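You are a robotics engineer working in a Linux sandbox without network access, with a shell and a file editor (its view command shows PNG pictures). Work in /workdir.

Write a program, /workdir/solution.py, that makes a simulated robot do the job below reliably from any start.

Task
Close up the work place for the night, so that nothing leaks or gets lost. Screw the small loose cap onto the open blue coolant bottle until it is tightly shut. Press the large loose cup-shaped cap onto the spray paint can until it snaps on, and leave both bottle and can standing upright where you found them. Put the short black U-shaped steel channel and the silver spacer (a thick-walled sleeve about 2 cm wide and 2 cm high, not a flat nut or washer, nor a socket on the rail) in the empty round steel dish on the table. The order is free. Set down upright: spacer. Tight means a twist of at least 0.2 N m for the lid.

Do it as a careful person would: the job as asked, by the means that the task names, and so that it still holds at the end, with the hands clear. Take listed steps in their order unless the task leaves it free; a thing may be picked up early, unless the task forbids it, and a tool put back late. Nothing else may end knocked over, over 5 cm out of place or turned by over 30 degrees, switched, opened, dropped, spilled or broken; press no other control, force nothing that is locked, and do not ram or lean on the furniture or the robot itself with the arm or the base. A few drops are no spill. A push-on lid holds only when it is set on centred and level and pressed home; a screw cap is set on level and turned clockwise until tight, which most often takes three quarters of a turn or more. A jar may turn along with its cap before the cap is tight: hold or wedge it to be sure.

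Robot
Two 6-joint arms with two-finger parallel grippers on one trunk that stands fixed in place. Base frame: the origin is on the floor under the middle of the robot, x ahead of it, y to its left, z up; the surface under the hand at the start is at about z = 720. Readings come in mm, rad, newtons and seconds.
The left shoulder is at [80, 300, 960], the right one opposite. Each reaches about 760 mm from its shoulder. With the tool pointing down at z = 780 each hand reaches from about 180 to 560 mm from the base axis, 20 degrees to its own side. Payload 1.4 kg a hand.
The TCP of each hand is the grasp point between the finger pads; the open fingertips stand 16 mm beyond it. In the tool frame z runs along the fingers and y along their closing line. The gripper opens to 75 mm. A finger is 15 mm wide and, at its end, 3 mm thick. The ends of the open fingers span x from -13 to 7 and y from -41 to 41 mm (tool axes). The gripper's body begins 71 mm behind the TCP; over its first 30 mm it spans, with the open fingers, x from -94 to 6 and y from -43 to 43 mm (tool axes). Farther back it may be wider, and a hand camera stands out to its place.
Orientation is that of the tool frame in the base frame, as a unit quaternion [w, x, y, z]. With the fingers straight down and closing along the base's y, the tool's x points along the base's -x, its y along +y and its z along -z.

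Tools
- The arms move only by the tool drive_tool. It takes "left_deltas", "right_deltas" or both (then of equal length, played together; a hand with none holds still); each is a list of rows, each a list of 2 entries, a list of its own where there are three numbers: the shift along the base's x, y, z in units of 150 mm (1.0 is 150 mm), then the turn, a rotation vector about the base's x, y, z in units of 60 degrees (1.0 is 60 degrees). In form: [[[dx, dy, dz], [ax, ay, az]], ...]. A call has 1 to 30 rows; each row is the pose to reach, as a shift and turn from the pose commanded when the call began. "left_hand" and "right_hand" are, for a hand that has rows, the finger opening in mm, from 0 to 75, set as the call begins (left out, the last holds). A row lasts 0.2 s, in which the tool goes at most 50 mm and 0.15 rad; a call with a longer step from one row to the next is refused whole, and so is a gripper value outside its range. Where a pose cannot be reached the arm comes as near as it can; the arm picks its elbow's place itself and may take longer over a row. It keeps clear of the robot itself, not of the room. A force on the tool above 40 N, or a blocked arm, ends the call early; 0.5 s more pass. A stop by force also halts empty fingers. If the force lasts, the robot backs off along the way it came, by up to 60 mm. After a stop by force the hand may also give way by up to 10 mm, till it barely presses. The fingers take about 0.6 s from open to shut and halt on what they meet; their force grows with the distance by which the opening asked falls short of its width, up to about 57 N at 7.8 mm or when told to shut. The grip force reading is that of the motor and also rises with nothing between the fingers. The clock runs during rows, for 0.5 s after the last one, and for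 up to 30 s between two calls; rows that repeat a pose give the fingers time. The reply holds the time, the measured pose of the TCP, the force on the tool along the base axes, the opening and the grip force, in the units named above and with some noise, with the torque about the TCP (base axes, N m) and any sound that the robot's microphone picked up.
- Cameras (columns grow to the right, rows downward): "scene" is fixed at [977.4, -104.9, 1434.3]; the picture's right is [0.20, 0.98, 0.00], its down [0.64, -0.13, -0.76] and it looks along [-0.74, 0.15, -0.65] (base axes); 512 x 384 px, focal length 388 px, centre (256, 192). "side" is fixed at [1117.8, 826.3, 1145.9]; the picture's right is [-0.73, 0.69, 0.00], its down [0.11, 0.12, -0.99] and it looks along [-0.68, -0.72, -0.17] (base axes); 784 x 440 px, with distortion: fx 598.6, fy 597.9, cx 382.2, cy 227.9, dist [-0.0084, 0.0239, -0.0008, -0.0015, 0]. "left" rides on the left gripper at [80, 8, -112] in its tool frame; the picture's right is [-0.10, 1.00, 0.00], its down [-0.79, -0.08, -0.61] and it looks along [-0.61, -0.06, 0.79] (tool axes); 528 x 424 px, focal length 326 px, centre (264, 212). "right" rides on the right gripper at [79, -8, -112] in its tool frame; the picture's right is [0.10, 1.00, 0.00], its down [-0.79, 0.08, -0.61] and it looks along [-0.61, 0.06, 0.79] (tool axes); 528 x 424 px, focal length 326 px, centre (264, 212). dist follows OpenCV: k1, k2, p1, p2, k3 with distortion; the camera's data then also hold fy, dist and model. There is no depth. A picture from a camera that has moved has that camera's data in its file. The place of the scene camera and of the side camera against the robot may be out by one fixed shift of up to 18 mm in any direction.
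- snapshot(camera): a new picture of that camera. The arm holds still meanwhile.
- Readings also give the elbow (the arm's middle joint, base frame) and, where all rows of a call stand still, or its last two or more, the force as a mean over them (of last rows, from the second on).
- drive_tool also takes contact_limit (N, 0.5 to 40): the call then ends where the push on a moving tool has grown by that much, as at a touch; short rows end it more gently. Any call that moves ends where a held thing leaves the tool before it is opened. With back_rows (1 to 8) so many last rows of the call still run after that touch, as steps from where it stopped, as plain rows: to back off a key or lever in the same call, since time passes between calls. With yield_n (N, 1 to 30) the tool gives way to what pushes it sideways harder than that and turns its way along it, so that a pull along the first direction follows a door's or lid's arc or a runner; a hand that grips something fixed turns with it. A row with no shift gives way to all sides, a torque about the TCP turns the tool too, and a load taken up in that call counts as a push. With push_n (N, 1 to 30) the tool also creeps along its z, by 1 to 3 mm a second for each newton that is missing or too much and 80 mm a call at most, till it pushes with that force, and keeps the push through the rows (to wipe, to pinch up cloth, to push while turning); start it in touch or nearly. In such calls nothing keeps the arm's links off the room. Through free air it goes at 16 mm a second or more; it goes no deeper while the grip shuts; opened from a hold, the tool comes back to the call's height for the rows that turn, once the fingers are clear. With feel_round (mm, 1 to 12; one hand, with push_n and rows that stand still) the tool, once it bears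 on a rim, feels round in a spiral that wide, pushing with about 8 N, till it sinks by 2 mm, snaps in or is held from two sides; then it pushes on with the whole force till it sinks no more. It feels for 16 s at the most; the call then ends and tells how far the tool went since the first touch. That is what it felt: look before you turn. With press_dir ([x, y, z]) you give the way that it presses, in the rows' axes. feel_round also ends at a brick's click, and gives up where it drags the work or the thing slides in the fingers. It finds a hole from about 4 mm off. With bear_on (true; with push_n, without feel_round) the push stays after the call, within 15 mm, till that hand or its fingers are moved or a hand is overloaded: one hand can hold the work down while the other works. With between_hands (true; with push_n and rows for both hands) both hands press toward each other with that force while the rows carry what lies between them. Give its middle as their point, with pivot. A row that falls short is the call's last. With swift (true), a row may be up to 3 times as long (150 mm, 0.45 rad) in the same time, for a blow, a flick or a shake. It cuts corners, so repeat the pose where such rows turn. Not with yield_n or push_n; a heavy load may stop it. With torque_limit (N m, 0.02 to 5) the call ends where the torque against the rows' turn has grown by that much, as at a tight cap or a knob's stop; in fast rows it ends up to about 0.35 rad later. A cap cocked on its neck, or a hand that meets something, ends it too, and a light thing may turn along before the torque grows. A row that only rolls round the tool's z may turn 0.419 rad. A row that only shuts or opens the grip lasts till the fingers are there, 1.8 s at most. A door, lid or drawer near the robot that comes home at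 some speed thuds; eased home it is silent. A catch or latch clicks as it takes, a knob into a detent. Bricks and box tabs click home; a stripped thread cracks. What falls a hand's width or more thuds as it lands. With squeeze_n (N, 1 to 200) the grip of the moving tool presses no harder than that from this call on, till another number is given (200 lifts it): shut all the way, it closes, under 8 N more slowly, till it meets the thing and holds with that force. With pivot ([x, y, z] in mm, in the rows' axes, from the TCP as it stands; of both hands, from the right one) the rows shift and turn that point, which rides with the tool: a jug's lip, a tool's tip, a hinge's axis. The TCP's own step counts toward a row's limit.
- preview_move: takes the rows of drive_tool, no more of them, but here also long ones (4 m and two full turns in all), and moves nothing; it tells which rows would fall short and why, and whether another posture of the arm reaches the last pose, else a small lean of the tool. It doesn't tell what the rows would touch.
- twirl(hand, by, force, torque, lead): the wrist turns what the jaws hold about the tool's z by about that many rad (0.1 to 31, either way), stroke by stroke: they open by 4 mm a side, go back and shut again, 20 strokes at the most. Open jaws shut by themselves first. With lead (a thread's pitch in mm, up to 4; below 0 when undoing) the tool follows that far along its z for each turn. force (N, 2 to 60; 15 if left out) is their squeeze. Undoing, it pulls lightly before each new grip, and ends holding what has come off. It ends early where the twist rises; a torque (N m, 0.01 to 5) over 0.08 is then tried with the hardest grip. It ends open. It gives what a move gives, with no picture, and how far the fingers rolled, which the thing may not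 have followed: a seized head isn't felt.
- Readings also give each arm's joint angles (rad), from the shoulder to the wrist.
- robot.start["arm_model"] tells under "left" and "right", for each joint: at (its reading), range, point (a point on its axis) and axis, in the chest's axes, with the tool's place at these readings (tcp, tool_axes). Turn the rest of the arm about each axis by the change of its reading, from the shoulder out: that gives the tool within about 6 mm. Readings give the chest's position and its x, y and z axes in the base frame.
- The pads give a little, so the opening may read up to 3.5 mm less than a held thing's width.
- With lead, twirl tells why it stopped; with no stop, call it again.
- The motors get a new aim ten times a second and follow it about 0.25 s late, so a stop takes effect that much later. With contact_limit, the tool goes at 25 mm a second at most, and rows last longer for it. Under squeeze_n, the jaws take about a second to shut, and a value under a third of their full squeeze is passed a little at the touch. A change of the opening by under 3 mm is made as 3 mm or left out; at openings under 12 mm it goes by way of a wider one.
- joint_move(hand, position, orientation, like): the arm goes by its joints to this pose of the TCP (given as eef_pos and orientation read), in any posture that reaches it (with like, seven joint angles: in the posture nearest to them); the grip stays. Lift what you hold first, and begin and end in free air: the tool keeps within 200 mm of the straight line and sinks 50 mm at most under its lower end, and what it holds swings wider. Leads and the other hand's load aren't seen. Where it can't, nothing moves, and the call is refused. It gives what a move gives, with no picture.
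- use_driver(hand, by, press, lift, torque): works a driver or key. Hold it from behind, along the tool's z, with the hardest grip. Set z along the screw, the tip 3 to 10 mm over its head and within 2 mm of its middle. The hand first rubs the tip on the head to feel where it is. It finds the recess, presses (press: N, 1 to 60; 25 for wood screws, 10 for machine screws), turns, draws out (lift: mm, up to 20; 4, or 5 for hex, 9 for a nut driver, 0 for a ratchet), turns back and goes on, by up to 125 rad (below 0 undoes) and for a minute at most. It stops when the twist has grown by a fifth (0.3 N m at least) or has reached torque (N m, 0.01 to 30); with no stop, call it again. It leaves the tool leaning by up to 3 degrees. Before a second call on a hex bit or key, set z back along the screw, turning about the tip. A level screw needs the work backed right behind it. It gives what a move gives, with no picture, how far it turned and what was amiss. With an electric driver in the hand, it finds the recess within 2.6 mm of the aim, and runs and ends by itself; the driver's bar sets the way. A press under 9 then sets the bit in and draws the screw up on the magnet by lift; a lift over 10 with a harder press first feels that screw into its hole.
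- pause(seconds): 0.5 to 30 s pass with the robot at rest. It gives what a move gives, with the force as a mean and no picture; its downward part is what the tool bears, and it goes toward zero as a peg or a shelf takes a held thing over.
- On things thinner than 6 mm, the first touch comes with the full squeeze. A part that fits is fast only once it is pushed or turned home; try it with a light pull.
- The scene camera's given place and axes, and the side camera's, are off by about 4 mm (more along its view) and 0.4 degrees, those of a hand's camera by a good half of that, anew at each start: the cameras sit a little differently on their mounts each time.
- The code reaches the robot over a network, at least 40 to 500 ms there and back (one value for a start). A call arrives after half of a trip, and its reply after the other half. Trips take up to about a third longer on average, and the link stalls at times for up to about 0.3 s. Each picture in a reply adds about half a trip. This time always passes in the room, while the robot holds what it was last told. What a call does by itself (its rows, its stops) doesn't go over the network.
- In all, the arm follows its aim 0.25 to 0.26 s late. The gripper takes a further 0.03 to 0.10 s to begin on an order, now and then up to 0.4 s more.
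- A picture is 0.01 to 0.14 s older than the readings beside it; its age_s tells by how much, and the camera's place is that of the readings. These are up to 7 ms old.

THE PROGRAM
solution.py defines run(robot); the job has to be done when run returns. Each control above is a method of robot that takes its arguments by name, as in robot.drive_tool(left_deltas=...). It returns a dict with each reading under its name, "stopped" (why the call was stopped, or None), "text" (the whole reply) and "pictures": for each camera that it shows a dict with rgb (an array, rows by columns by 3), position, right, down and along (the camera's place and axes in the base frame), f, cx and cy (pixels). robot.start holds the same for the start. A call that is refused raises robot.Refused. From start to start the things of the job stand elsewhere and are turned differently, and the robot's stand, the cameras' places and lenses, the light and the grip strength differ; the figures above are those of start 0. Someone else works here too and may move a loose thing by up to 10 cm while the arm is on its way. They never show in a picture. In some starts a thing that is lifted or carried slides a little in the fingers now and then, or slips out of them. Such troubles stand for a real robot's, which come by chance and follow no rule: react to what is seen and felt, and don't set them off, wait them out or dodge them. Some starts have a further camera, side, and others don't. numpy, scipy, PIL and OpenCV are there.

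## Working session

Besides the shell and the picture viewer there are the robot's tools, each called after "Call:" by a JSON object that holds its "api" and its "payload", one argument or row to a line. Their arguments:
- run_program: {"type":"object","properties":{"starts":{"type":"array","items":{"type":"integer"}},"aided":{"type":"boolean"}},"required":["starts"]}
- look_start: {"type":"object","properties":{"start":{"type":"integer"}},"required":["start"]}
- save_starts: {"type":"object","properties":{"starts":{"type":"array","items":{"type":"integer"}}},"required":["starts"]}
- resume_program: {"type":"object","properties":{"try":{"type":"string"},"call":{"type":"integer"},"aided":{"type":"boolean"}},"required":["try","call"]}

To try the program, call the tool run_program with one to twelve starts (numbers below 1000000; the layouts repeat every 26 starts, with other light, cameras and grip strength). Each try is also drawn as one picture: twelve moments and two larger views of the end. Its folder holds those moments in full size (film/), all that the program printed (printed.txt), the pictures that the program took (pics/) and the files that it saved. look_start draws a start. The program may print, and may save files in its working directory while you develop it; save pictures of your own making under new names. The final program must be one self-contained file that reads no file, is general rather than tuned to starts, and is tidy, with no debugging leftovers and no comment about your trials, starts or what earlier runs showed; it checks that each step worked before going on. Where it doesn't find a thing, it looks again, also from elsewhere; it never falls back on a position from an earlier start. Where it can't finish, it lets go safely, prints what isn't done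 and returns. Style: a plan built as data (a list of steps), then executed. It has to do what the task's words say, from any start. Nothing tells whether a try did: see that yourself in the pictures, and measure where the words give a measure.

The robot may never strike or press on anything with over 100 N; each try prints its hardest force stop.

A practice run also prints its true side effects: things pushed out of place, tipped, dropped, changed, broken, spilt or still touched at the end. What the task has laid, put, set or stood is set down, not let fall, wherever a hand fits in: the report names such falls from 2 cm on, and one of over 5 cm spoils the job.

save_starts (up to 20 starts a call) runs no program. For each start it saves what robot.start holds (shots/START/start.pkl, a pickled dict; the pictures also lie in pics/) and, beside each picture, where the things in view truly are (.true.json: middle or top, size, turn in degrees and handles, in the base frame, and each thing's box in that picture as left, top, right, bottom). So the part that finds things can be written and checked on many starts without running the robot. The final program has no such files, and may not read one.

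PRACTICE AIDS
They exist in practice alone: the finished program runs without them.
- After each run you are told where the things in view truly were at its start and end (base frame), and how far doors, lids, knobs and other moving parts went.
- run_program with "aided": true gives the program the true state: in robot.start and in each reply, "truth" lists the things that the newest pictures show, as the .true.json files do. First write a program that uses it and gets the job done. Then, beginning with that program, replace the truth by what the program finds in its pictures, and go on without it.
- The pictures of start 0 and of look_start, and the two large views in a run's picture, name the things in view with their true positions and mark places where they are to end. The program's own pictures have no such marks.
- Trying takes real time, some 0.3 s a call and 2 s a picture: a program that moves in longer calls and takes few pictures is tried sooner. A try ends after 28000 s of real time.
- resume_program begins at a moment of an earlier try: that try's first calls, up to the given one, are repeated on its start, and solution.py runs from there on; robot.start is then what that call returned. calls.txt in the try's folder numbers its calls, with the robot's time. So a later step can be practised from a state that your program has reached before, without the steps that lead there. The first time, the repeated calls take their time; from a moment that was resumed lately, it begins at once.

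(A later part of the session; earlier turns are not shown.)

```bash
cd /workdir; cat src/d_kin.py src/e_calib.py src/f_arm.py
```

```text
# ---------------------------------------------------------------- arm geometry

DOWN = np.diag([-1.0, 1.0, -1.0])
WRIST_TO_TCP = np.array([44.0, 0.0, 166.3])
UPPER_ARM, FOREARM, FOREARM_BEND = 264.0, np.hypot(245, 60), np.arctan2(60, 245) / DEG
JOINT_LOW = np.array([-140, -85, 6, -85, -84, -114])
JOINT_HIGH = np.array([140, 115, 170, 83, 84, 114])
JOINT_STIFFNESS = np.array([80, 80, 80, 10, 10, 10])     # N m / rad
JOINT_PLAY = np.array([0.4, 1.1, -1.0, 0.7, 0.5, 0.45])  # how far friction lets each joint stop short


def aim(heading, tilt, lean=0):
    """The tool's orientation: pointing down, then tilted outward along the heading and leant to its side."""
    return rot_z(heading) @ rot_x(lean) @ rot_y(-tilt) @ DOWN


def arm_base(hand):
    return np.array([60.0, 300.0 * SIDE[hand], 960.0])


def skeleton(hand, q):
    """Shoulder, elbow, the two wrist joints, and the tool's pose at these joint angles."""
    swing = Pose(arm_base(hand), rot_z(q[0]))
    pitch = rot_y(q[1] + q[2] + q[3] - 180)
    shoulder = np.array([20.0, 0, 0])
    elbow = shoulder + rot_y(q[1]) @ UP * UPPER_ARM
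    knuckle = elbow + rot_y(q[1] + q[2] - FOREARM_BEND) @ UP * FOREARM
    joints = swing.out(np.array([shoulder, elbow, knuckle, knuckle - 74 * pitch @ UP]))
    R = swing.R @ pitch @ rot_x(q[4]) @ rot_z(q[5]) @ DOWN
    return joints, Pose(joints[3] + R @ WRIST_TO_TCP, R)


def forward(hand, q):
    return skeleton(hand, q)[1]


def inverse(hand, pose):
    """The joint angles for this pose; out of reach, those of the stretched arm."""
    wrist = pose.p - pose.R @ WRIST_TO_TCP - arm_base(hand)
    swing = bearing(wrist)
    M = rot_z(-swing) @ pose.R @ DOWN
    pitch = np.arctan2(M[0, 2], M[2, 2])
    x, z = norm(wrist[:2]) - 20 + 74 * np.sin(pitch), wrist[2] + 74 * np.cos(pitch)
    span = np.clip(np.hypot(x, z), 60, UPPER_ARM + FOREARM - 0.01)
    lift = np.arctan2(x, z) - np.arccos((UPPER_ARM ** 2 + span ** 2 - FOREARM ** 2) / (2 * UPPER_ARM * span))
    bend = np.arccos((span ** 2 - UPPER_ARM ** 2 - FOREARM ** 2) / (2 * UPPER_ARM * FOREARM)) + FOREARM_BEND * DEG
    return np.array([swing * DEG, lift, bend, pitch + np.pi - lift - bend,
                     -np.arcsin(np.clip(M[1, 2], -1, 1)), np.arctan2(M[1, 0], M[1, 1])]) / DEG


def joint_room(q):
    """Degrees left to the nearest joint limit or to the stretched arm."""
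    return min((q - JOINT_LOW).min(), (JOINT_HIGH - q).min(), (q[2] - FOREARM_BEND - 18) / 2)


def as_it_is(hand, read, error):
    """The tool's true pose for a read one; the error is a turn in the wrist's axes and a shift."""
    q = inverse(hand, read)
    wrist = rot_z(q[0]) @ rot_y(q[1] + q[2] + q[3] - 180)
    return Pose(read.p + error[3:], rot(wrist @ error[:3]) @ read.R)


def as_it_reads(hand, true, error):
    read = true
    for _ in range(2):
        guess = as_it_is(hand, read, error)
        read = Pose(true.p - error[3:], read.R @ guess.R.T @ true.R)
    return read


# ---------------------------------------------------------------- calibration

def fingertip_shift(view, tool, width):
    """Where the fingertips show against where they should, in the tool's axes; None if they do not show well."""
    tips = Shape(fingers(width)[:2], "dark", box((2,), (-width / 2 - 4, width / 2 + 4), (0, 6)), inner=0)
    mask = np.zeros_like(view.open)
    for pixel in view.project(tool.out(box((3,), (-width / 2, width / 2), (16,)))):
        cv2.circle(mask, tuple(pixel.astype(int).tolist()), 30, 1, -1)
    line = np.arange(-7, 7.1, 1.0)
    shifts = box(line, line, (0,)) @ view.pose.R.T
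    start = tool.shifted(shifts[view.score(tips, tool, shifts, np.ones_like(mask), 1, 120)[0].argmax()])
    seen = view.fit(tips, start, mask, [4, 4, 4, 0, 0, 0], span=4)
    return tool.into(seen.pose.p) if seen.quality > 0.6 else None


def adjust(shots, places):
    """Find the cameras' errors and the things' places that best explain all sightings together.

    A shot is a camera's name, the tool's read pose (for the fixed camera, its own), the camera's pose on it,
    the camera pose at which its sightings were fitted, and those sightings.
    """
    cameras, names = sorted({shot[0] for shot in shots}), sorted(places)
    spread = [[0.4] * 3 + [11] * 3 if camera == "scene" else [4] * 3 + [4] * 3 for camera in cameras]
    spread += [[0.01] * 6 if shot[0] == "scene" else [0.4] * 3 + [2] * 3 for shot in shots]
    spread = np.ravel(spread)
    scales = []
    for shot in shots:
        for name, seen in shot[4].items():
            ray = seen.pose.p - shot[3].p
            doubt = np.linalg.inv(seen.information + 1e-4 * np.eye(6))[:5, :5] + np.diag([0.7] * 3 + [1.5] * 2)
            doubt[:3, :3] += np.outer(ray, ray) * 0.015 ** 2
            scales.append(np.linalg.cholesky(np.linalg.inv(doubt)).T)

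    def misfit(x):
        errors, spots = x[:len(spread)].reshape(-1, 6), x[len(spread):].reshape(-1, 2)
        rows, scale = [x[:len(spread)] / spread], iter(scales)
        for own, (camera, read, mount, used, sightings) in zip(errors[len(cameras):], shots):
            error = errors[cameras.index(camera)] + own
            true = Pose(read.p + error[3:], rot(error[:3]) @ read.R) if camera == "scene" else \
                as_it_is(camera, read, error)
            warp = used @ (true @ mount).inverse()
            for name, seen in sightings.items():
                half = UP * SHAPES[name].height / 2
                shift = warp.out(np.r_[spots[names.index(name)], TABLE] + half) - seen.pose.out(half)
                lean = (warp.R - seen.pose.R)[:2, 2] / DEG
                row = next(scale) @ np.r_[shift, -lean[1], lean[0]]
                rows.append(row * np.sqrt(np.log1p(row @ row / 16) * 16 / (row @ row + 1e-9)))
        return np.concatenate(rows)

    start = np.r_[np.zeros(len(spread)), np.ravel([places[name].p[:2] for name in names])]
    x = least_squares(misfit, start, x_scale=np.r_[spread, np.full(2 * len(names), 5.0)], max_nfev=25, ftol=1e-4).x
    spots = x[len(spread):].reshape(-1, 2)
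    return (dict(zip(cameras, x[:len(spread)].reshape(-1, 6))),
            {name: Pose(np.r_[spot, TABLE], places[name].R) for name, spot in zip(names, spots)})


# ---------------------------------------------------------------- one arm

PINCH = np.array([-3.0, 0.0, 5.0])      # the middle of the pads, in the tool frame
OPEN = 75.0
DITHER = (0.8, 0.8, -0.8, -0.8)
FADE = (1.1, 1.1, -1, -1, 0.8, 0.8, -0.65, -0.65, 0.5, 0.5, -0.35, -0.35, 0.2, 0)


def tool_at(point, heading, tilt, lean=0):
    """The tool's pose that has the middle of the pads at this point."""
    R = aim(heading, tilt, lean)
    return Pose(point - R @ PINCH, R)


@functools.lru_cache(maxsize=None)
def hand_balls(width):
    """Balls (x, y, z, radius) that cover the gripper and its camera, in the tool frame."""
    balls = [(x, side * (width / 2 + y), z, r) for side in (1, -1) for x, y, z, r in (
        (3, 2, 13, 4), (2, 4, 0, 5), (-10, 4, 0, 5), (0, 7, -16, 8), (-24, 7, -16, 8), (-3, 11, -36, 11),
        (-25, 11, -36, 11), (-44, 11, -36, 11), (-7, 16, -60, 15), (-36, 16, -60, 15), (-66, 16, -60, 15))]
    balls += [(x, y, -86, 19) for x in (-10, -44, -78) for y in (-40, 0, 40)]
    balls += [(-44, 0, -125, 38), (10, 0, -122, 14), (45, 0, -122, 14), (86, -10, -120, 22), (86, 10, -120, 22)]
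    return np.array(balls, float)


def arm_balls(hand, q, width, load=None):
    """Balls that cover the whole arm and what it holds, in the base frame."""
    (shoulder, elbow, knuckle, wrist), tool = skeleton(hand, q)
    motor = wrist + rot_z(q[0]) @ rot_y(q[1] + q[2] + q[3] - 180) @ [55, 0, 0]
    links = [knuckle + (elbow - knuckle) * k for k in (0.2, 0.4, 0.6, 0.8, 1.0)] + [(shoulder + elbow) / 2]
    local = hand_balls(round(width))
    if load:
        points = SHAPES[load.name].points[::5]
        local = np.vstack([local, np.c_[load.pose.out(points), np.ones(len(points))]])
    return np.vstack([np.c_[tool.out(local[:, :3]), local[:, 3]],
                      np.c_[[wrist, motor, knuckle] + links, [42, 42, 46] + [42] * 6]])


class Load:
    """A held thing and its pose in the tool frame."""

    def __init__(self, name, pose):
        self.name, self.pose = name, pose


class Arm:
    """Drives one arm. Poses are true ones; the arm's calibrated error is taken off here."""

    def __init__(self, robot, hand):
        self.robot, self.hand = robot, hand
        self.reading = robot.start
        self.command = self.read
        self.error = np.zeros(6)
        self.given_mount = self.mount = None
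        self.load = None
        self.heard = ""

    def value(self, name):
        return np.array(self.reading[f"{self.hand}_{name}"], float)

    @property
    def read(self):
        return Pose(self.value("eef_pos"), Rotation.from_quat(np.roll(self.value("orientation"), -1)).as_matrix())

    @property
    def pose(self):
        return as_it_is(self.hand, self.read, self.error)

    @property
    def goal(self):
        return as_it_is(self.hand, self.command, self.error)

    @property
    def width(self):
        return float(self.value("width"))

    def joints(self, pose):
        return inverse(self.hand, as_it_reads(self.hand, pose, self.error))

    def reaches(self, pose):
        return joint_room(self.joints(pose)) > 1

    def heading_to(self, point):
        return bearing(point - arm_base(self.hand))

    def send(self, angles, **options):
        """Pass through these joint angles, a row each, with rows in between where a step is too long."""
        poses, last = [], self.command
        for pose in (forward(self.hand, q) for q in angles):
            count = int(max(norm(pose.p - last.p) / 46, norm(rot_vector(pose.R @ last.R.T)) / 8)) + 1
            poses += [last.toward(pose, (k + 1) / count) for k in range(count)]
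            last = pose
        for first in range(0, len(poses), 30):
            part = poses[first:first + 30]
            rows = [[((pose.p - self.command.p) / 150).tolist(), (rot_vector(pose.R @ self.command.R.T) / 60).tolist()]
                    for pose in part]
            self.reading = self.robot.drive_tool(**{f"{self.hand}_deltas": rows}, **options)
            self.heard += " ".join(line for line in self.reading["text"].splitlines() if "heard" in line)
            self.command = self.read if self.reading["stopped"] else part[-1]
            if self.reading["stopped"]:
                raise Trouble(f"the {self.hand} arm {self.reading['stopped']}")

    def steps_to(self, goal, step):
        start = self.goal
        count = int(max(norm(goal.p - start.p) / step, norm(rot_vector(goal.R @ start.R.T)) / 5)) + 1
        return [self.joints(start.toward(goal, (k + 1) / count)) for k in range(count)]

    def line(self, goal, step=20, **options):
        self.send(self.steps_to(goal, step), **options)

    def swing(self, q):
        """Go to these joint angles, easing in and out."""
        start = inverse(self.hand, self.command)
        way = norm(forward(self.hand, q).p - self.command.p)
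        count = int(max(abs(q - start).max() / 4, way / 26)) + 2
        self.send([start + (q - start) * (1 - np.cos(np.pi * (k + 1) / count)) / 2 for k in range(count)])

    def settle(self, goal, shake=1.0, free=True):
        """Go to the goal while rocking the joints through their friction, so that the tool ends on it."""
        steps = self.steps_to(goal, 7)
        rocks = [DITHER[k % 4] for k in range(len(steps))] + list(FADE)
        self.send([q + shake * rock * JOINT_PLAY for q, rock in zip(steps + steps[-1:] * len(FADE), rocks)])
        if free:
            self.command = self.read

    def place_exactly(self, goal, within=1.5, tries=3):
        for _ in range(tries):
            self.settle(goal)
            if norm(self.pose.p - goal.p) < within:
                return

    def touch(self, goal, beyond=7):
        """Sink to the goal's height, and on if need be, till the load bears on something; then ease off."""
        for depth in beyond + np.array([0, 7, 14]):
            self.settle(goal.shifted(-depth * UP), shake=0.6, free=False)
            if self.pose.p[2] > goal.p[2] - depth + 2:
                break
        found = Pose(np.r_[goal.p[:2], self.pose.p[2]], goal.R)
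        self.settle(found, shake=0.6, free=False)
        return found

    def press(self, pose, force):
        """Push down with this force at this pose, bending each joint by just its share of the load."""
        q = self.joints(pose)
        drops = [forward(self.hand, q).p[2] - forward(self.hand, q + 0.01 * axis).p[2] for axis in np.eye(6)]
        torque = force * np.array(drops) / 1000 / (0.01 * DEG)
        target, start = q + torque / JOINT_STIFFNESS / DEG, inverse(self.hand, self.command)
        self.send([start + (target - start) * k for k in (0.33, 0.67, 1, 1)])

    def stay(self, **options):
        self.send([inverse(self.hand, self.command)], **options)

    def shut(self, squeeze):
        self.stay(**{f"{self.hand}_hand": 0, "squeeze_n": squeeze})
        self.stay()

    def open(self, width=OPEN):
        self.stay(**{f"{self.hand}_hand": min(width, OPEN)})
        self.load = None

    def balls(self):
        return arm_balls(self.hand, inverse(self.hand, self.pose), self.width, self.load)
```

```bash
cd /workdir; cat src/g_room.py src/h_plan.py
```

```text
# ---------------------------------------------------------------- the room: what is where, and ways through it

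MARGIN = 25.0
LOOKOUTS = ((0, 220, 1020, 12), (-35, 280, 1020, 12), (-12, 380, 1020, 18))    # inward swing, reach, height, tilt
WORK_AREA = np.array([480.0, 0.0, TABLE]), 520
CHEST = np.array([[-100, -400, 815], [165, 400, 860]])
SURE = 0.55


def lookout(hand, swing, reach, height, tilt):
    heading = SIDE[hand] * swing
    return Pose(np.r_[arm_base(hand)[:2], height] + rot_z(heading) @ [reach, 0, 0], aim(heading, tilt))


def standing(pose, height=TABLE):
    return Pose(np.r_[pose.p[:2], height], rot_z(pose.yaw))


def within_reach(point):
    return point[0] > 240 and min(norm((point - arm_base(hand))[:2]) for hand in SIDE) < 720


class Room:
    """Knows where the things and the arms are, looks for things, and finds free ways for the arms."""

    def __init__(self, robot):
        self.robot = robot
        self.arms = {hand: Arm(robot, hand) for hand in SIDE}
        self.places = {}
        self.scene_error = np.zeros(6)

    def other(self, arm):
        return self.arms["right" if arm.hand == "left" else "left"]

    # ---- pictures

    def take(self, camera):
        view = View(self.robot.snapshot(camera=camera)["pictures"][camera])
        view.camera, view.given = camera, view.pose
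        if camera in SIDE:
            arm = self.arms[camera]
            view.width = arm.width
            if arm.mount is None:
                arm.given_mount = arm.mount = arm.read.inverse() @ view.given
        self.correct(view)
        return view

    def correct(self, view):
        """Set the view's pose by the calibration and mask the gripper in it."""
        if view.camera == "scene":
            view.read, view.mount = view.given, Pose(np.zeros(3))
            view.pose = Pose(view.given.p + self.scene_error[3:], rot(self.scene_error[:3]) @ view.given.R)
            return
        arm = self.arms[view.camera]
        view.read, view.mount = view.given @ arm.given_mount.inverse(), arm.mount
        view.tool = as_it_is(arm.hand, view.read, arm.error)
        view.pose = view.tool @ arm.mount
        view.open[:] = 1
        for body in fingers(view.width) + [GRIPPER_BODY]:
            view.cover(view.open, view.tool.out(body))

    def mask(self, view, name, point):
        """What the view shows of the surroundings of this point: not what tall things, loads or arms hide."""
        mask, far = view.open.copy(), norm((point - view.pose.p)[:2])
        fronts = [(other, self.places[other]) for other in ("bottle", "can") if other in self.places
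                  and norm((self.places[other].p - view.pose.p)[:2]) < far - 20]
        for arm in self.arms.values():
            if arm.load:
                fronts.append((arm.load.name, (view.tool if view.camera == arm.hand else arm.pose) @ arm.load.pose))
        for other, pose in fronts:
            for solid in SHAPES[other].solids if other != name else []:
                view.cover(mask, pose.out(solid.points))
        return mask

    def sight(self, view, name, guess, reach, spread=(3, 0), count=3, shape=None, **options):
        """The best sightings of the thing around a guess; spread is how far its height and lean may be off."""
        shape, mask = shape or SHAPES[name], self.mask(view, name, guess.p)
        spread = [25, 25, spread[0], spread[1], spread[1], 15 if shape.period else 0]
        starts = view.search(shape, guess.p, reach, mask, count=count, **options)
        return sorted((view.fit(shape, pose, mask, spread) for pose in starts), key=lambda seen: -seen.merit)

    def find(self, name, views):
        """Search the whole work area; the place that the views agree on best, or None."""
        centre, reach = WORK_AREA
        others = [pose.p for other, pose in self.places.items() if other not in (name, "dish")]
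        best, top = None, 0
        for view in views:
            for seen in self.sight(view, name, Pose(centre), reach, count=6):
                if seen.merit < 0.45 or not within_reach(seen.pose.p) or any(
                        norm((seen.pose.p - other)[:2]) < 25 for other in others):
                    continue
                votes = [seen] + [self.recheck(other, name, seen.pose) for other in views if other is not view]
                weights = np.array([soft(vote.shown, 0.3, 0.9) for vote in votes])
                agreement = (weights @ [vote.quality for vote in votes] + 0.1) / (weights.sum() + 0.25)
                if agreement > max(top, 0.5):
                    best, top = standing(seen.pose), agreement
        return best

    def recheck(self, view, name, pose):
        """What this view shows at a place that another view suggests."""
        found = self.sight(view, name, pose, 14, count=1, yaws=[pose.yaw])
        shown = view.score(SHAPES[name], pose, np.zeros((1, 3)), self.mask(view, name, pose.p), 0)[1][0]
        return found[0] if found else Sighting(pose, 0.0, shown, None)

    def tour(self):
        """Pictures from every lookout of both hands and, with the arms drawn back, from the fixed camera."""
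        views = []
        for arm in self.arms.values():
            for spot in LOOKOUTS[::-1]:
                self.travel(arm, lookout(arm.hand, *spot))
                views.append(self.take(arm.hand))
        return [self.take("scene")] + views

    def survey(self):
        """Calibrate cameras and arms on the things themselves, and find them all."""
        views = self.tour()
        for arm in self.arms.values():
            shifts = [fingertip_shift(view, view.tool, view.width) for view in views if view.camera == arm.hand]
            arm.mount = arm.mount.shifted(-np.median([s for s in shifts if s is not None] or [np.zeros(3)], axis=0))
        for view in views:
            self.correct(view)
        self.places = {}
        for name in ("bottle", "can", "dish", "cap", "cup", "channel"):
            pose = self.find(name, views[:1])
            if pose:
                self.places[name] = pose
        for rough in (True, False):
            shots = []
            for view in views:
                wide = dict(reach=85, heights=(-25, 0, 25)) if rough and view.camera in SIDE else dict(reach=22, count=1)
                found = {name: self.sight(view, name, pose, spread=(30, 4), yaws=[pose.yaw], **wide)[:1]
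                         for name, pose in self.places.items()}
                shots.append((view.camera, view.read, view.mount, view.pose,
                              {name: s[0] for name, s in found.items() if s and s[0].quality > SURE and s[0].shown > 0.6}))
            errors, self.places = adjust(shots, self.places)
            self.scene_error = errors["scene"]
            for arm in self.arms.values():
                arm.error = errors[arm.hand]
            for view in views:
                self.correct(view)
            for name in SHAPES if rough else []:
                pose = self.find(name, views)
                self.places.pop(name, None)
                if pose:
                    self.places[name] = pose

    def refind(self, name):
        """Find a thing that is not where it was, going round the lookouts."""
        self.places.pop(name, None)
        for _ in range(2):
            pose = self.find(name, self.tour())
            if pose:
                self.places[name] = pose
                return
        raise Trouble(f"the {name} is nowhere to be seen")

    def where(self, name):
        if name not in self.places:
            self.refind(name)
        return self.places[name]

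    def look(self, view, name, shown=0.45, **options):
        """Measure a thing's place in a hand's picture; False if it does not show near where it was."""
        near = self.sight(view, name, self.places[name], 25, **options)
        found = [seen for seen in near[:1] if seen.quality > 0.5 and seen.shown > shown]
        if not found:
            far = self.sight(view, name, self.places[name], 125, count=6)
            found = [seen for seen in far[:1] if seen.merit > 0.6]
        if found:
            self.places[name] = found[0].pose
        return bool(found)

    def look_at_load(self, arm):
        """Measure how the load sits in the fingers; it may have slid or swung between the pads."""
        view, load = self.take(arm.hand), arm.load
        shape, held = SHAPES[load.name], view.tool @ load.pose
        shifts = box(np.arange(-18, 18.1, 2), (0,), np.arange(-14, 28.1, 2)) @ view.tool.R.T
        found = []
        for swing in (0, -12, 12):
            start = held.turned(rot(swing * view.tool.R[:, 1]), view.tool.out(PINCH))
            match = view.score(shape, start, shifts, view.open, 2)[0]
            for guess in [start.shifted(shifts[match.argmax()])] + [start] * (swing == 0):
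                seen = view.fit(shape, guess, view.open, [5, 5, 5, 3, 3, 3 if shape.period else 0])
                found.append((seen.quality - abs(swing) / 120 + 0.04 * (guess is start), seen))
        seen = max(found, key=lambda entry: entry[0])[1]
        if seen.quality > 0.5:
            load.pose = view.tool.inverse() @ seen.pose
        return view

    # ---- free ways

    def clearance(self, arm, pose, width=OPEN, load=None, ignore=(), places=None, other=None):
        """How far the arm at this pose stays from the things, the table and the other arm."""
        q = inverse(arm.hand, pose) if isinstance(pose, Pose) else pose
        balls = arm_balls(arm.hand, q, width, load)
        other = self.other(arm).balls() if other is None else other
        gaps = [norm(balls[:, None, :3] - other[:, :3]) - balls[:, 3:] - other[:, 3] - 10]
        if "table" not in ignore:
            gaps.append(balls[:, 2] - balls[:, 3] - TABLE - 10)
        gaps.append((balls[:, 2] - balls[:, 3] - TABLE - 25)[balls[:, 3] > 18])
        beyond = np.maximum(balls[:-2, :3] - CHEST[1], CHEST[0] - balls[:-2, :3])
        gaps.append(norm(beyond.clip(0)) - balls[:-2, 3])
        for name, place in (places or self.places).items():
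            if name in ignore or load and name == load.name:
                continue
            local = place.into(balls[:, :3])
            if name == "dish" and "inside" in ignore:
                wall = np.array([norm(local[:, :2]) - 54, local[:, 2]]).T
                slope = np.array([19.0, 42.0])
                gaps.append(norm(wall - np.outer(np.clip(wall @ slope / (slope @ slope), 0, 1), slope)) - balls[:, 3])
            else:
                gaps.append(SHAPES[name].distance(local) - balls[:, 3])
        return min(gap.min() for gap in gaps)

    def route(self, arm, goal):
        """Joint angles to pass on the shortest free way to the goal."""
        start, width, other = arm.goal, arm.width, self.other(arm).balls()
        poses = [start, goal, lookout(arm.hand, *LOOKOUTS[0])]
        for end, rise, back in itertools.product((start, goal), (0, 45, 110, 190, 270), (0, 70, 150)):
            inward = (arm_base(arm.hand) - end.p) * [1, 1, 0]
            poses.append(end.shifted(rise * UP + back * inward / norm(inward)))
            poses.append(tool_at(poses[-1].p, arm.heading_to(end.p), 20))
        poses[2:] = [pose for pose in poses[2:] if pose.p[2] < 1120 and arm.reaches(pose)]
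        nodes = [inverse(arm.hand, pose) for pose in poses]
        gap = functools.partial(self.clearance, arm, width=width, load=arm.load, other=other)
        ends = [(start.p, gap(nodes[0])), (goal.p, gap(nodes[1]))]

        def length(i, j):
            return norm(poses[i].p - poses[j].p) + 1.5 * abs(nodes[i] - nodes[j]).max()

        def free(i, j):
            for part in np.linspace(0, 1, int(length(i, j) / 22) + 3)[1:]:
                q = nodes[i] + (nodes[j] - nodes[i]) * part
                tip = forward(arm.hand, q).p
                if gap(q) < min(MARGIN, *[room - 3 + 0.15 * norm(tip - end) for end, room in ends]):
                    return False
            return True

        queue, reached = [(0, 0, (0,))], set()
        while queue:
            _, cost, way = heapq.heappop(queue)
            if way[-1] in reached or len(way) > 1 and not free(*way[-2:]):
                continue
            if way[-1] == 1:
                return [arm.joints(poses[i]) for i in way[1:]]
            reached.add(way[-1])
            for j in set(range(len(nodes))) - reached:
                total = cost + length(way[-1], j) + 40
                heapq.heappush(queue, (total + length(j, 1), total, way + (j,)))
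        raise Trouble(f"the {arm.hand} arm has no free way")

    def travel(self, arm, goal):
        for q in self.route(arm, goal):
            arm.swing(q)

    def park(self, arm):
        self.travel(arm, lookout(arm.hand, *LOOKOUTS[0]))


# ---------------------------------------------------------------- choosing poses

Grip = collections.namedtuple("Grip", "height width openings leans squeeze")
GRIPS = {"channel": Grip(19, 48, (72, 62), (0, -11, 11, -19, 19), 30),
         "spacer": Grip(17, 20, (50, 36), (0, -11, 11, -19, 19), 25),
         "cap": Grip(17, 40, (68, 56), (0,), 30),
         "cup": Grip(38, 66, (75,), (0,), 40),
         "bottle": Grip(216, 34, (64,), (0,), 30)}
Grasp = collections.namedtuple("Grasp", "arm heading tilt lean opening")
TILTS = (10, 15, 20, 25, 30, 35, 40)
DISH_FLOOR = 14.0
CAN_SEAT = 148.0        # the height of the cup's rim when it is on
NECK_TOP = 223.0        # the height of the cap's rim when it rests on the neck,
NECK_SEAT = 208.0       # and when it has sunk onto the thread
STROKE = 90.0


def tilt_for(load):
    """The tool's tilt at which the load is upright."""
    return np.arctan2(-load.pose.R[0, 2], -load.pose.R[2, 2]) / DEG


def holding(load, foot, heading, tip=0):
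    """The tool's pose that has the load's foot at this point, with the load upright or tipped outward."""
    R = aim(heading, tilt_for(load) + tip)
    return Pose(foot - R @ load.pose.p, R)


def load_for(name, tilt):
    """How a thing sits in the fingers when it is taken squarely at this tilt."""
    return Load(name, tool_at(UP * GRIPS[name].height, 0, tilt).inverse() @ Pose(np.zeros(3), rot_z(90)))


def grasp_pose(name, place, grasp):
    height = GRIPS[name].height + grasp.opening / 2 * abs(np.sin(grasp.lean * DEG)) * 0.8
    return tool_at(place.out(UP * height), grasp.heading, grasp.tilt, grasp.lean)


def cheapest(options, cost):
    """Of the options, each an effort and a choice, the one with the least effort plus cost, with that sum."""
    best = np.inf, None
    for effort, choice in sorted(options, key=lambda option: option[0]):
        if effort >= best[0]:
            break
        best = min(best, (effort + cost(choice), choice), key=lambda option: option[0])
    return best


def needed(option, what):
    if option[0] == np.inf:
        raise Trouble(f"there is no way to {what}")
    return option[1]


class Planner:
    """Chooses poses that are within reach and clear of things. Each method gives a cost and its choice."""

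    def __init__(self, room):
        self.room = room
        self.left, self.right = room.arms["left"], room.arms["right"]

    def cost(self, arm, poses, want=25, need=4, **options):
        """How awkward these poses are for the arm: infinite if one is out of reach or too close to something."""
        room = min(joint_room(arm.joints(pose)) for pose in poses)
        if room < 1:
            return np.inf
        gap = min(self.room.clearance(arm, pose, **options) for pose in poses)
        return 2 * max(8 - room, 0) + 1.5 * max(want - gap, 0) if gap > need else np.inf

    def grasp(self, name, arms, onward, places=None):
        """How to take a thing from above; onward is the cost of going on with it, by arm and tilt."""
        place, grip, onward = (places or self.room.places)[name], GRIPS[name], functools.cache(onward)
        options = []
        for arm, tilt, lean, opening in itertools.product(arms, TILTS, grip.leans, grip.openings):
            radial = arm.heading_to(place.p)
            if name == "channel":
                turns = [(wrap(place.yaw + square + skew - radial), abs(skew)) for square in (90, -90)
                         for skew in ((-14, 0, 14) if opening > 70 else (0,))]
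            else:
                turns = [(turn, 0) for turn in range(-105, 106, 15)]
            effort = abs(tilt - 20) / 2 + 1.7 * abs(lean) + 0.7 * (grip.openings[0] - opening)
            options += [(effort + abs(turn) / 8 + skew, Grasp(arm, radial + turn, tilt, lean, opening))
                        for turn, skew in turns]

        def cost(grasp):
            pose = grasp_pose(name, place, grasp)
            here = self.cost(grasp.arm, [pose, pose.shifted(55 * UP)], width=grasp.opening,
                             ignore=(name, "table"), places=places)
            return here if here == np.inf else here + onward(grasp.arm, grasp.tilt)

        return cheapest(options, cost)

    def dish_spot(self, arm, load):
        """Where to set the load into the dish: the offset from its middle, the heading and how far it is tipped."""
        dish = self.room.where("dish")
        radial = arm.heading_to(dish.p)
        if load.name == "channel":      # lengthwise along the far wall, which leaves the most room
            spots = [(abs(turn) / 10 + min(24 - far, 25) * 1.5 + tip, far, turn, turn, tip)
                     for turn in range(-80, 81, 20) for far in (24, 17, -24) for tip in (0, 6, 12)]
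        else:
            spots = [(abs(turn) / 15 + distance / 8, distance, direction, turn, 0) for direction in range(0, 360, 30)
                     for distance in (14, 24, 33) for turn in (0, -25, 25, -55, 55)]
        options = [(effort, (rot_z(radial + direction) @ [distance, 0, 0] + UP * DISH_FLOOR, radial + turn, tip))
                   for effort, distance, direction, turn, tip in spots]

        def cost(choice):
            pose = holding(load, dish.p + choice[0], *choice[1:])
            return self.cost(arm, [pose, pose.shifted(60 * UP)], want=14, need=1, load=load,
                             width=GRIPS[load.name].width + 12, ignore=("table", "inside"))

        return cheapest(options, cost)

    def over_can(self, arm, load):
        """The heading at which to hold the cup on the can."""
        can = self.room.where("can")

        def cost(heading):
            pose = holding(load, can.out(UP * CAN_SEAT), heading)
            return self.cost(arm, [pose, pose.shifted(70 * UP)], ignore=("can", "cup"))

        return cheapest([(abs(turn) / 5, arm.heading_to(can.p) + turn) for turn in range(-60, 61, 20)], cost)

    def hold(self, bottle, load):
        """How the right hand holds the bottle by its narrow side while the left turns the cap: pose and way in."""
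        places = dict(self.room.places, bottle=bottle)
        heading = self.right.heading_to(bottle.p)
        heading += wrap(bottle.yaw - heading, 180)
        inward = rot_z(heading) @ [1, 0, 0]
        options = [(abs(tilt - 70) / 4, (tool_at(bottle.p + UP * height - 30 * inward, heading, tilt), inward))
                   for tilt, height in ((70, 110), (80, 125), (60, 95), (88, 135), (50, 80))]

        def cost(choice):
            here = self.cost(self.right, [choice[0], choice[0].shifted(-75 * inward)], need=10,
                             ignore=("bottle", "cap"), places=places)
            return here if here == np.inf else here + self.stroke(bottle, load, choice[0])[0]

        return cheapest(options, cost)

    def stroke(self, bottle, load, hold):
        """The heading at which the left hand begins each turn of the cap."""
        other = arm_balls("right", inverse("right", hold), 57)

        def cost(heading):
            poses = [holding(load, bottle.out(UP * NECK_SEAT), heading - k * STROKE) for k in (0, 0.5, 1)]
            return self.cost(self.left, poses + [poses[0].shifted(60 * UP)], want=15, need=2, width=56,
                             ignore=("bottle", "cap"), other=other)

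        radial = self.left.heading_to(bottle.p)
        return cheapest([(abs(turn - STROKE / 2) / 8, radial + turn) for turn in range(-15, 76, 15)], cost)

    def cap_grasp(self, bottle):
        return self.grasp("cap", [self.left], lambda arm, tilt: self.hold(bottle, load_for("cap", tilt))[0],
                          dict(self.room.places, bottle=bottle))

    def carry(self, start, end):
        """How the left hand takes the bottle by its top to bring it from one pose to another."""
        turn = wrap(end.yaw - start.yaw)
        heading = self.left.heading_to((start.p + end.p) / 2) - turn / 2
        options = [(abs(tilt - 20) / 2 + abs(lead) / 8, Grasp(self.left, heading + lead, tilt, 0, GRIPS["bottle"].openings[0]))
                   for tilt in (15, 20, 25, 35) for lead in (-30, 0, 30)]

        def cost(grasp):
            poses = [grasp_pose("bottle", start.toward(end, k), grasp._replace(heading=grasp.heading + k * turn))
                     for k in (0, 0.5, 1)]
            return self.cost(self.left, poses + [poses[0].shifted(55 * UP)], ignore=("bottle", "cap"))

        return cheapest(options, cost)

    def working_spot(self):
        """Where the bottle should stand to be capped: where it is, if both arms can work there."""
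        bottle, _ = self.room.where("bottle"), self.room.where("cap")
        safe_x = min(bottle.p[0], min(pose.p[0] for pose in self.room.places.values()) + 40)
        options = [(0, bottle)]
        for dx, dy, skew in itertools.product((0, -40, -80, 40), (0, -35, -70, -110, -160), (0, -20, 20)):
            point = bottle.p + [dx, dy, 0]
            turn = wrap(self.right.heading_to(point) + skew - bottle.yaw, 180)
            if point[0] >= safe_x:
                options.append((35 + np.hypot(dx, dy) / 6 + abs(turn) / 8 + abs(skew) / 4,
                                Pose(point, rot_z(bottle.yaw + turn))))

        def cost(spot):
            moving = 0 if spot is bottle else self.way_cost(bottle, spot) + self.carry(bottle, spot)[0]
            if moving == np.inf or min(self.hold(spot, load_for("cap", tilt))[0] for tilt in (20, 35)) == np.inf:
                return np.inf
            return moving + self.cap_grasp(spot)[0]

        return cheapest(options, cost)

    def way_cost(self, start, end):
        """The cost of the bottle's passing close to other things between two poses."""
        foot = loft((10, 58, 28, 17), (45, 58, 28, 17))
        gap = min(SHAPES[name].distance(place.into(start.toward(end, k).out(foot))).min()
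                  for name, place in self.room.places.items() if name != "bottle" for k in (0.25, 0.5, 0.75, 1))
        return 2 * max(25 - gap, 0) if gap > 8 else np.inf
```

```bash
cd /workdir; cat src/i_job.py src/z_debug.py; cat dev/o.sh dev/ed.py dev/mk.sh dev/ex.sh dev/vf.py
```

```text
# ---------------------------------------------------------------- the job

TIGHT = 0.55            # N m as read, of which up to 0.2 may be the wrist's friction
PECKS = [(0, 0)] * 2 + [(2.6, 60 * k) for k in (3, 0, 2, 5, 4, 1)] + [(5, 30 * k) for k in range(0, 60, 5)]


class Job:
    def __init__(self, robot):
        self.room = Room(robot)
        self.plan = Planner(self.room)
        self.left, self.right = self.room.arms["left"], self.room.arms["right"]
        self.bottle_home = None

    # ---- taking and setting down

    def approach(self, name, choose):
        """Bring the open fingers round a thing, looking on the way; choose plans the grasp."""
        room, grip = self.room, GRIPS[name]
        for _ in range(6):
            planned = room.where(name)
            grasp = needed(choose(), f"take the {name} and go on with it")
            arm = grasp.arm
            room.park(room.other(arm))
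            arm.open(grasp.opening)
            above = max(SHAPES[name].height - grip.height, 7) + 20
            room.travel(arm, grasp_pose(name, planned, grasp).shifted((above + 28) * UP))
            for rise in (above, 0):
                if not room.look(room.take(arm.hand), name, shown=0.2 if name == "bottle" else 0.45):
                    room.refind(name)
                    break
                place = room.places[name]
                if norm((place.p - planned.p)[:2]) > 22 or name == "channel" and abs(wrap(place.yaw - planned.yaw, 180)) > 12:
                    break
                arm.place_exactly(grasp_pose(name, place, grasp).shifted(rise * UP), within=2, tries=3 if rise else 2)
            else:
                return grasp
        raise Trouble(f"the {name} could not be approached")

    def take(self, name, choose):
        room, grip = self.room, GRIPS[name]
        grasp = self.approach(name, choose)
        arm, place = grasp.arm, room.places[name]
        arm.shut(grip.squeeze)
        if not -6 < arm.width - grip.width < 7:
            raise Trouble(f"the grip on the {name} is {arm.width:.0f} mm wide")
        tool = arm.pose.turned(rot(rot_z(grasp.heading) @ [-grasp.lean, 0, 0]), arm.pose.out(PINCH))
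        seat = tool.inverse() @ place
        if name == "channel":
            seat.R = (tool.inverse() @ Pose(place.p, rot_z(bearing(tool.R[:, 1])))).R
        seat.p[1] -= seat.out(UP * grip.height)[1]
        arm.load = Load(name, seat)
        return arm

    def lift(self, arm, height):
        arm.line(arm.goal.shifted(UP * height), step=12)
        self.check_load(arm)

    def check_load(self, arm):
        """Make sure that the load is still held, and see how; gives the picture."""
        name = arm.load.name
        if arm.width < GRIPS[name].width - 9:
            arm.load = None
            self.room.places.pop(name)
            raise Trouble(f"the {name} slipped out of the fingers")
        return None if name == "bottle" else self.room.look_at_load(arm)

    def let_go(self, arm, room=14, rise=55):
        arm.open(arm.width + room)
        arm.stay()
        arm.line(arm.goal.shifted(UP * rise), step=12)

    # ---- the steps

    def start(self):
        for arm in self.room.arms.values():
            pose, heading = arm.goal, arm.heading_to(arm.goal.p)
            arm.line(pose.shifted(60 * UP))
            arm.line(Pose(np.r_[pose.p[:2], 1020], rot(rot_z(heading) @ [0, -14, 0]) @ pose.R))
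        self.room.survey()

    def put_in_dish(self, name):
        room = self.room
        arm = self.take(name, lambda: self.plan.grasp(
            name, room.arms.values(), lambda arm, tilt: self.plan.dish_spot(arm, load_for(name, tilt))[0]))
        self.lift(arm, 40)
        for _ in range(4):
            planned = room.where("dish")
            offset, *attitude = needed(self.plan.dish_spot(arm, arm.load), "reach into the dish")
            room.travel(arm, holding(arm.load, planned.p + offset + 65 * UP, *attitude))
            if not room.look(self.check_load(arm), "dish", shown=0.3):
                room.refind("dish")
            elif norm((room.places["dish"].p - planned.p)[:2]) < 20:
                break
        else:
            raise Trouble("the dish could not be approached")
        foot = room.places["dish"].p + offset
        arm.settle(holding(arm.load, foot + 20 * UP, *attitude))
        self.check_load(arm)
        arm.touch(holding(arm.load, foot, *attitude), beyond=4)
        room.places[name] = standing(arm.pose @ arm.load.pose, foot[2])
        self.let_go(arm, rise=65)
        if not room.look(room.take(arm.hand), name) or norm((room.places[name].p - room.places["dish"].p)[:2]) > 45:
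            raise Trouble(f"the {name} does not stand in the dish")
        room.park(arm)

    def cap_can(self):
        room = self.room
        arm = self.take("cup", lambda: self.plan.grasp(
            "cup", room.arms.values(), lambda arm, tilt: self.plan.over_can(arm, load_for("cup", tilt))[0]))
        self.lift(arm, 40)
        for _ in range(4):
            planned = room.where("can")
            heading = needed(self.plan.over_can(arm, arm.load), "reach the can")
            room.travel(arm, holding(arm.load, planned.out(UP * 225), heading))
            if not room.look(self.check_load(arm), "can", shown=0.2, shape=CAN_FROM_ABOVE):
                room.refind("can")
            elif norm((room.places["can"].p - planned.p)[:2]) < 20:
                break
        else:
            raise Trouble("the can could not be approached")
        seat = holding(arm.load, room.places["can"].out(UP * CAN_SEAT), heading)
        arm.place_exactly(seat.shifted(38 * UP))
        arm.heard = ""
        arm.settle(seat.shifted(-4 * UP), shake=0.5, free=False)
        for force in range(6, 46, 5):
            snapped = "snap" in arm.heard
            arm.press(Pose(np.r_[seat.p[:2], arm.pose.p[2]], seat.R), force)
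            if snapped or arm.value("wrist_force")[2] > 30:
                break
        rest = Pose(np.r_[seat.p[:2], arm.pose.p[2]], seat.R)
        arm.press(rest, 0)
        room.places["cup"] = standing(room.places["can"], room.places["can"].p[2] + CAN_SEAT)
        self.let_go(arm)
        if "snap" not in arm.heard:
            raise Trouble("the cup did not snap on")
        room.park(arm)

    def carry_bottle(self, end):
        room = self.room
        arm = self.take("bottle", lambda: self.plan.carry(room.where("bottle"), end))
        start = room.places["bottle"]
        end = standing(end, start.p[2])
        self.lift(arm, 22)
        arm.line((end @ arm.load.pose.inverse()).shifted(22 * UP), step=8)
        self.check_load(arm)
        arm.place_exactly((end @ arm.load.pose.inverse()).shifted(12 * UP))
        arm.touch(end @ arm.load.pose.inverse())
        room.places["bottle"] = end
        if norm((room.places["cap"].p - start.p)[:2]) < 30:
            room.places["cap"] = standing(end, room.places["cap"].p[2])
        self.let_go(arm, room=24)

    def ready_bottle(self):
        spot = needed(self.plan.working_spot(), "hold the bottle and turn its cap")
        if spot is not self.room.places["bottle"]:
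            self.bottle_home = self.bottle_home or self.room.places["bottle"]
            self.carry_bottle(spot)

    def hold_bottle(self):
        """Grip the bottle by its narrow side with the right hand, squared to it as that hand's camera sees it."""
        room, arm = self.room, self.right
        bottle = room.places["bottle"]
        pose, inward = needed(self.plan.hold(bottle, self.left.load), "hold the bottle")
        arm.open()
        room.travel(arm, pose.shifted(-80 * inward))
        hold, seen = bottle.inverse() @ pose, bottle
        for back in (58, 0):
            found = room.sight(room.take("right"), "bottle", seen, 30, spread=(10, 5), count=4,
                               heights=(-16, -8, 0, 8, 16), yaws=[seen.yaw - 6, seen.yaw, seen.yaw + 6])
            if not found or found[0].quality < 0.5:
                raise Trouble("the bottle is not to be seen from its side")
            seen = found[0].pose
            arm.place_exactly((seen @ hold).shifted(-back * inward), within=2, tries=2)
        arm.shut(22)
        if not 50 < arm.width < 61:
            raise Trouble(f"the grip on the bottle is {arm.width:.0f} mm wide")
        return pose

    def neck(self, view, rim):
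        """The middle of the neck's rim, whose height is known."""
        guess = standing(self.room.places["bottle"], rim - NECK_TOP)
        seen = view.fit(NECK, guess, self.room.mask(view, "bottle", guess.p), [6, 6, 0, 0, 0, 0], span=7)
        return (seen.pose if seen.quality > 0.5 else guess).out(UP * NECK_TOP)

    def seat_cap(self, heading):
        """Touch the neck's rim with the cap to learn its height, then try round its middle till the cap sinks on."""
        room, arm = self.room, self.left
        room.travel(arm, holding(arm.load, room.places["bottle"].out(UP * (NECK_TOP + 40)), heading))
        rim = None
        for distance, direction in [(7, 90)] + PECKS:
            view = self.check_load(arm)
            if not room.look(view, "bottle", shown=0.2):
                raise Trouble("the bottle's neck is not to be seen")
            middle = self.neck(view, rim or room.places["bottle"].p[2] + NECK_TOP)
            top = holding(arm.load, middle + rot_z(heading + direction) @ [distance, 0, 0], heading)
            if rim is None:
                arm.place_exactly(top.shifted(14 * UP))
                rim = middle[2] + arm.touch(top, beyond=4).p[2] - top.p[2]
            else:
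                arm.settle(top.shifted(7 * UP))
                arm.place_exactly(top.shifted(4 * UP), within=0.8)
                arm.settle(top.shifted(-7 * UP), free=False)
                if arm.pose.p[2] < top.p[2] - 3:
                    arm.touch(top.shifted((NECK_SEAT - NECK_TOP) * UP))
                    if arm.pose.p[2] < top.p[2] - 10:
                        return (arm.pose @ arm.load.pose).p
                rim = middle[2] + arm.pose.p[2] - top.p[2]
            arm.line(Pose(np.r_[top.p[:2], arm.pose.p[2] + 32], top.R), step=8)
        raise Trouble("the cap does not sink onto the neck")

    def twist(self):
        """The twist on the cap as the turning and the holding hand feel it."""
        return self.left.value("torque")[2], -self.left.reading["right_torque"][2]

    def tighten(self, foot, heading):
        """Turn the cap clockwise, stroke by stroke, till both hands feel that it is tight."""
        arm = self.left
        square = load_for("cap", tilt_for(arm.load))
        for _ in range(8):
            angle, tight = 0, False
            while angle < STROKE and not tight:
                angle = min(angle + (5 if self.twist()[0] > 0.25 else 10), STROKE)
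                arm.line(holding(arm.load, foot - UP * angle / 90, heading - angle))
                tight = self.twist()[0] > TIGHT and self.twist()[1] > TIGHT / 2
            foot = foot - UP * angle / 90
            arm.line(holding(arm.load, foot, heading - angle + 6 * self.twist()[0]))
            if tight:
                return
            arm.open(68)
            arm.line(holding(square, foot, heading - STROKE / 2))
            arm.line(holding(square, foot, heading))
            arm.settle(holding(square, foot, heading), free=False)
            arm.shut(GRIPS["cap"].squeeze)
            arm.load = square
            if abs(arm.width + 1.5 - GRIPS["cap"].width) > 3:
                raise Trouble(f"the grip on the cap is {arm.width:.0f} mm wide")
        raise Trouble("the cap turns without getting tight")

    def shut_bottle(self):
        room = self.room
        self.ready_bottle()
        arm = self.take("cap", lambda: self.plan.cap_grasp(room.where("bottle")))
        self.lift(arm, 40)
        for _ in range(4):
            planned = room.where("bottle")
            room.travel(arm, holding(arm.load, planned.out(UP * (NECK_TOP + 60)), arm.heading_to(planned.p)))
            if not room.look(self.check_load(arm), "bottle", shown=0.2):
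                room.refind("bottle")
            elif norm((room.places["bottle"].p - planned.p)[:2]) < 20:
                break
        else:
            raise Trouble("the bottle could not be approached")
        hold = self.hold_bottle()
        heading = needed(self.plan.stroke(room.places["bottle"], arm.load, hold), "turn the cap")
        self.tighten(self.seat_cap(heading), heading)
        room.places["cap"] = standing(room.places["bottle"], TABLE + NECK_SEAT - 3)
        self.let_go(arm, room=24, rise=65)
        self.withdraw(self.right)

    def return_bottle(self):
        if self.bottle_home:
            self.carry_bottle(self.bottle_home)

    def finish(self):
        for arm in self.room.arms.values():
            self.room.park(arm)

    def withdraw(self, arm):
        """Open the hand, draw it back from what is between the fingers, and park it."""
        pose = arm.goal
        level = pose.R[2, 2] > -0.6
        arm.open(OPEN if level else arm.width + 14)
        arm.stay()
        way = -pose.R[:, 2] * [1, 1, 0] if level else UP
        clear = pose.shifted(way / norm(way) * (75 if level else 45))
        if pose.p[2] < 990 and arm.reaches(clear):
            arm.line(clear, step=12)
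        self.room.park(arm)

    def recover(self):
        for arm in self.room.arms.values():
            if arm.load and arm.width > 10:
                raise SystemExit
            self.withdraw(arm)


PLAN = [
    ("look round", Job.start, ()),
    ("put the channel in the dish", Job.put_in_dish, ("channel",)),
    ("stand the spacer in the dish", Job.put_in_dish, ("spacer",)),
    ("press the cup onto the can", Job.cap_can, ()),
    ("screw the cap onto the bottle", Job.shut_bottle, ()),
    ("put the bottle back", Job.return_bottle, ()),
    ("take the hands clear", Job.finish, ()),
]


def run(robot):
    job = Job(robot)
    for title, step, arguments in PLAN:
        for _ in range(2):
            try:
                step(job, *arguments)
                break
            except Trouble as trouble:
                print(f"Not done: {title} ({trouble}).")
                job.recover()




# ================================================================ development logging
import pickle, sys, time, traceback
sys.path.insert(0,'/workdir/dev')
from base import things
np.set_printoptions(precision=1,suppress=True,linewidth=200)
DBG=dict(log=[],truth={},t=0,n=0)
class Spy:
    def __init__(s,robot): s.robot=robot; s.start=robot.start; s.Refused=robot.Refused
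    def __getattr__(s,name):
        def call(**kw):
            r=getattr(s.robot,name)(**kw); DBG['n']+=1
            if r.get('truth'): DBG['truth'].update(things(r['truth']))
            if 'time' in r: DBG['t']=r['time']
            if name=='snapshot': DBG['pic']=r['pictures'][kw['camera']]
            else:
                ex=[l for l in r['text'].split('\n') if not l.startswith(('stops so far','left_','right_','chest','time','left joints','right joints'))]
                if ex: say('  |',' | '.join(ex)[:260])
            return r
        return call
def say(*a): print(f"{DBG['t']:.0f}s#{DBG['n']}",*a)
def tr(n):
    t=DBG['truth'].get(n)
    return f"T{np.array(t['centre'][:2]+[t['foot_top_z'][0]]).astype(int)} y{t['yaw']:.0f} t{t['tilt']}" if t else ''
def hook(cls,name,after=None,before=None):
    f=getattr(cls,name)
    def g(s,*a,**k):
        if before: before(s,*a,**k)
        r=f(s,*a,**k)
        if after: after(r,s,*a,**k)
        return r
    setattr(cls,name,g); return g
def pk(p): return None if p is None else (p.p.copy(),p.R.copy())
def _take(v,room,cam):
    e=dict(cam=cam,pic=DBG['pic'],pose=pk(v.pose),tool=pk(getattr(v,'tool',None)),read=pk(v.read),width=getattr(v,'width',0),truth=dict(DBG['truth']),n=DBG['n'],
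           places={n:pk(p) for n,p in room.places.items()},loads={h:(a.load.name,pk(a.load.pose)) for h,a in room.arms.items() if a.load},tag='',fits=[])
    v.entry=e; DBG['log'].append(e)
hook(Room,'take',_take)
def _sight(r,room,v,name,guess,reach,*a,**k):
    if r: DBG['last']=r[0]
    else: DBG['last']=None
hook(Room,'sight',_sight)
hook(View,'fit',lambda r,v,*a,**k: DBG.__setitem__('fit',r))
def _look(r,room,v,name,*a,**k):
    e=v.entry; s=DBG['last']; e['tag']+=' look '+name
    if s: e['fits'].append((name,pk(s.pose),s.quality))
    say(f"  [{len(DBG['log'])-1}] look",v.camera[0],name,'' if r else 'FAILED',*((s.pose.p,f'y{s.pose.yaw:.0f} q{s.quality:.2f} s{s.shown:.2f}') if s else ()),tr(name))
hook(Room,'look',_look)
def _load(v,room,arm):
    l=arm.load; P=v.tool@l.pose; q=v.fit(SHAPES[l.name],P,v.open,np.zeros(6)).quality; v.entry['tag']='load '+l.name; v.entry['fits'].append((l.name,pk(P),q))
    say(f"  [{len(DBG['log'])-1}] load",l.name,'pinch',l.pose.into(PINCH),f'tilt{tilt_for(l):.1f} q{q:.2f} w{arm.width}',P.p,tr(l.name))
hook(Room,'look_at_load',_load)
hook(Room,'survey',lambda r,room: say('survey',*[a.error for a in room.arms.values()],*[f"{n}{p.p[:2].round().astype(int)}" for n,p in room.places.items()]))
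hook(Room,'refind',lambda r,room,n: say('refound',n,room.places[n].p,tr(n)))
hook(Job,'approach',lambda g,job,n,c: say('at',n,g.arm.hand,f'h{g.heading:.0f} t{g.tilt} l{g.lean} o{g.opening}',g.arm.pose.p-grasp_pose(n,job.room.places[n],g).p,tr(n)))
hook(Job,'let_go',lambda r,job,arm,**k: say('let go',*[n+tr(n) for n in DBG['was']]),lambda job,arm,**k: (DBG.__setitem__('was',[arm.load.name] if arm.load else []),say('release',*[tr(n) for n in DBG['was']])))
hook(Arm,'press',lambda r,arm,pose,f: say('  press',f,arm.pose.p-pose.p,arm.value('wrist_force'),tr('cup')) if 'snap' in arm.heard or f>30 else 0)
hook(Planner,'working_spot',lambda r,job: r[1] and say('spot',r[1].p,round(r[1].yaw),'stay' if r[1] is job.room.places['bottle'] else 'MOVE'))
hook(Job,'hold_bottle',lambda r,job: say('hold',r.p,'goal',job.right.goal.p,rot_vector(job.right.goal.R@r.R.T),'is',job.right.pose.p,'w',job.right.width,tr('bottle')))
hook(Job,'neck',lambda r,job,v,rim: say('  neck',r,f"q{DBG['fit'].quality:.2f} rel",(r-(v.tool@job.left.load.pose).p),'true',np.subtract(DBG['truth']['bottle']['centre'],DBG['truth']['cap']['centre'])[:2] if DBG['truth'] else ''))
hook(Job,'seat_cap',lambda r,job,h: say('seated',round(h),tr('cap'),tr('bottle')))
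def _line(r,arm,*a,**k):
    if 'tq' in DBG: DBG['tq'].append(int(100*arm.value('torque')[2]))
hook(Arm,'line',_line)
hook(Job,'tighten',lambda r,job,*s: say('tight',*DBG.pop('tq'),tr('cap'),tr('bottle')),lambda job,*s: DBG.__setitem__('tq',[]))
hook(Arm,'touch',lambda r,arm,g,**k: say('  touch',round(r.p[2]-g.p[2],1),tr(arm.load.name) if arm.load else ''))
DBG['trace']=[]
hook(Arm,'swing',lambda r,arm,q: DBG['trace'].append(('swing',arm.hand,q,inverse(arm.hand,arm.read))))
hook(Arm,'settle',lambda r,arm,g,*a,**k: DBG['trace'].append(('settle',arm.hand,arm.joints(g),inverse(arm.hand,arm.read),arm.pose.p-g.p,k.get('free',True))))
_run=run
def run(robot):
    sys.stdout=open('out.txt','w',buffering=1)
    try: _run(Spy(robot))
    except SystemExit: pass
    except Exception: print(traceback.format_exc()[-900:])
    finally: say('end; cpu',round(time.process_time())); pickle.dump(DBG['log'],open('log.pkl','wb')); pickle.dump(DBG['trace'],open('trace.pkl','wb'))
#!/bin/bash
# o.sh START [regex] [run]: the latest try's log on that start
d=$(ls -d /workdir/runs/${3:-*}_start${1:-*} | tail -1); echo $d; sed -e 's/\.0\b//g; s/\. / /g; s/[][(),'"'"']//g; s/  */ /g; s/^[0-9]*s#/#/' $d/out.txt | grep -E "${2:-.}" | cut -c1-230
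def sub(f,a,b):
    f='/workdir/src/'+f; s=open(f).read(); assert s.count(a)>=1,(f,a); open(f,'w').write(s.replace(a,b,1))
def between(f,a,b,new):
    f='/workdir/src/'+f; s=open(f).read(); i=s.index(a); j=s.index(b,i) if b else len(s); open(f,'w').write(s[:i]+new+s[j:])
#!/bin/bash
cd /workdir; if [ "$1" = final ]; then cat src/[a-y]_*.py > solution.py; else cat src/[a-z]_*.py > solution.py; fi; python -c "import ast;ast.parse(open('solution.py').read())"
#!/bin/bash
# build an experiment: the sources, then exp/$1.py defining run, then the debug wrapper
cd /workdir; cat src/[a-y]_*.py exp/$1.py src/z_debug.py > solution.py; python -c "import ast;ast.parse(open('solution.py').read())"
import sys; sys.path.insert(0,'/workdir/dev')
from lib import *
# vf.py cols scale run:start:id ... : logged pictures with the fits drawn in
c=int(sys.argv[1]); k=float(sys.argv[2]); ims=[]
for a in sys.argv[3:]:
    r,s,i=a.split(':'); e=load(r,s)[int(i)]; v=View(e['pic']); v.pose=Pose(*e['pose'])
    ims.append(drawfit(v,e['pic']['rgb'],[(SHAPES[n],Pose(*p),(0,255,0)) for n,p,q in e['fits']],k))
mont(ims,c,'/workdir/v/a.png',sys.argv[3:])
```

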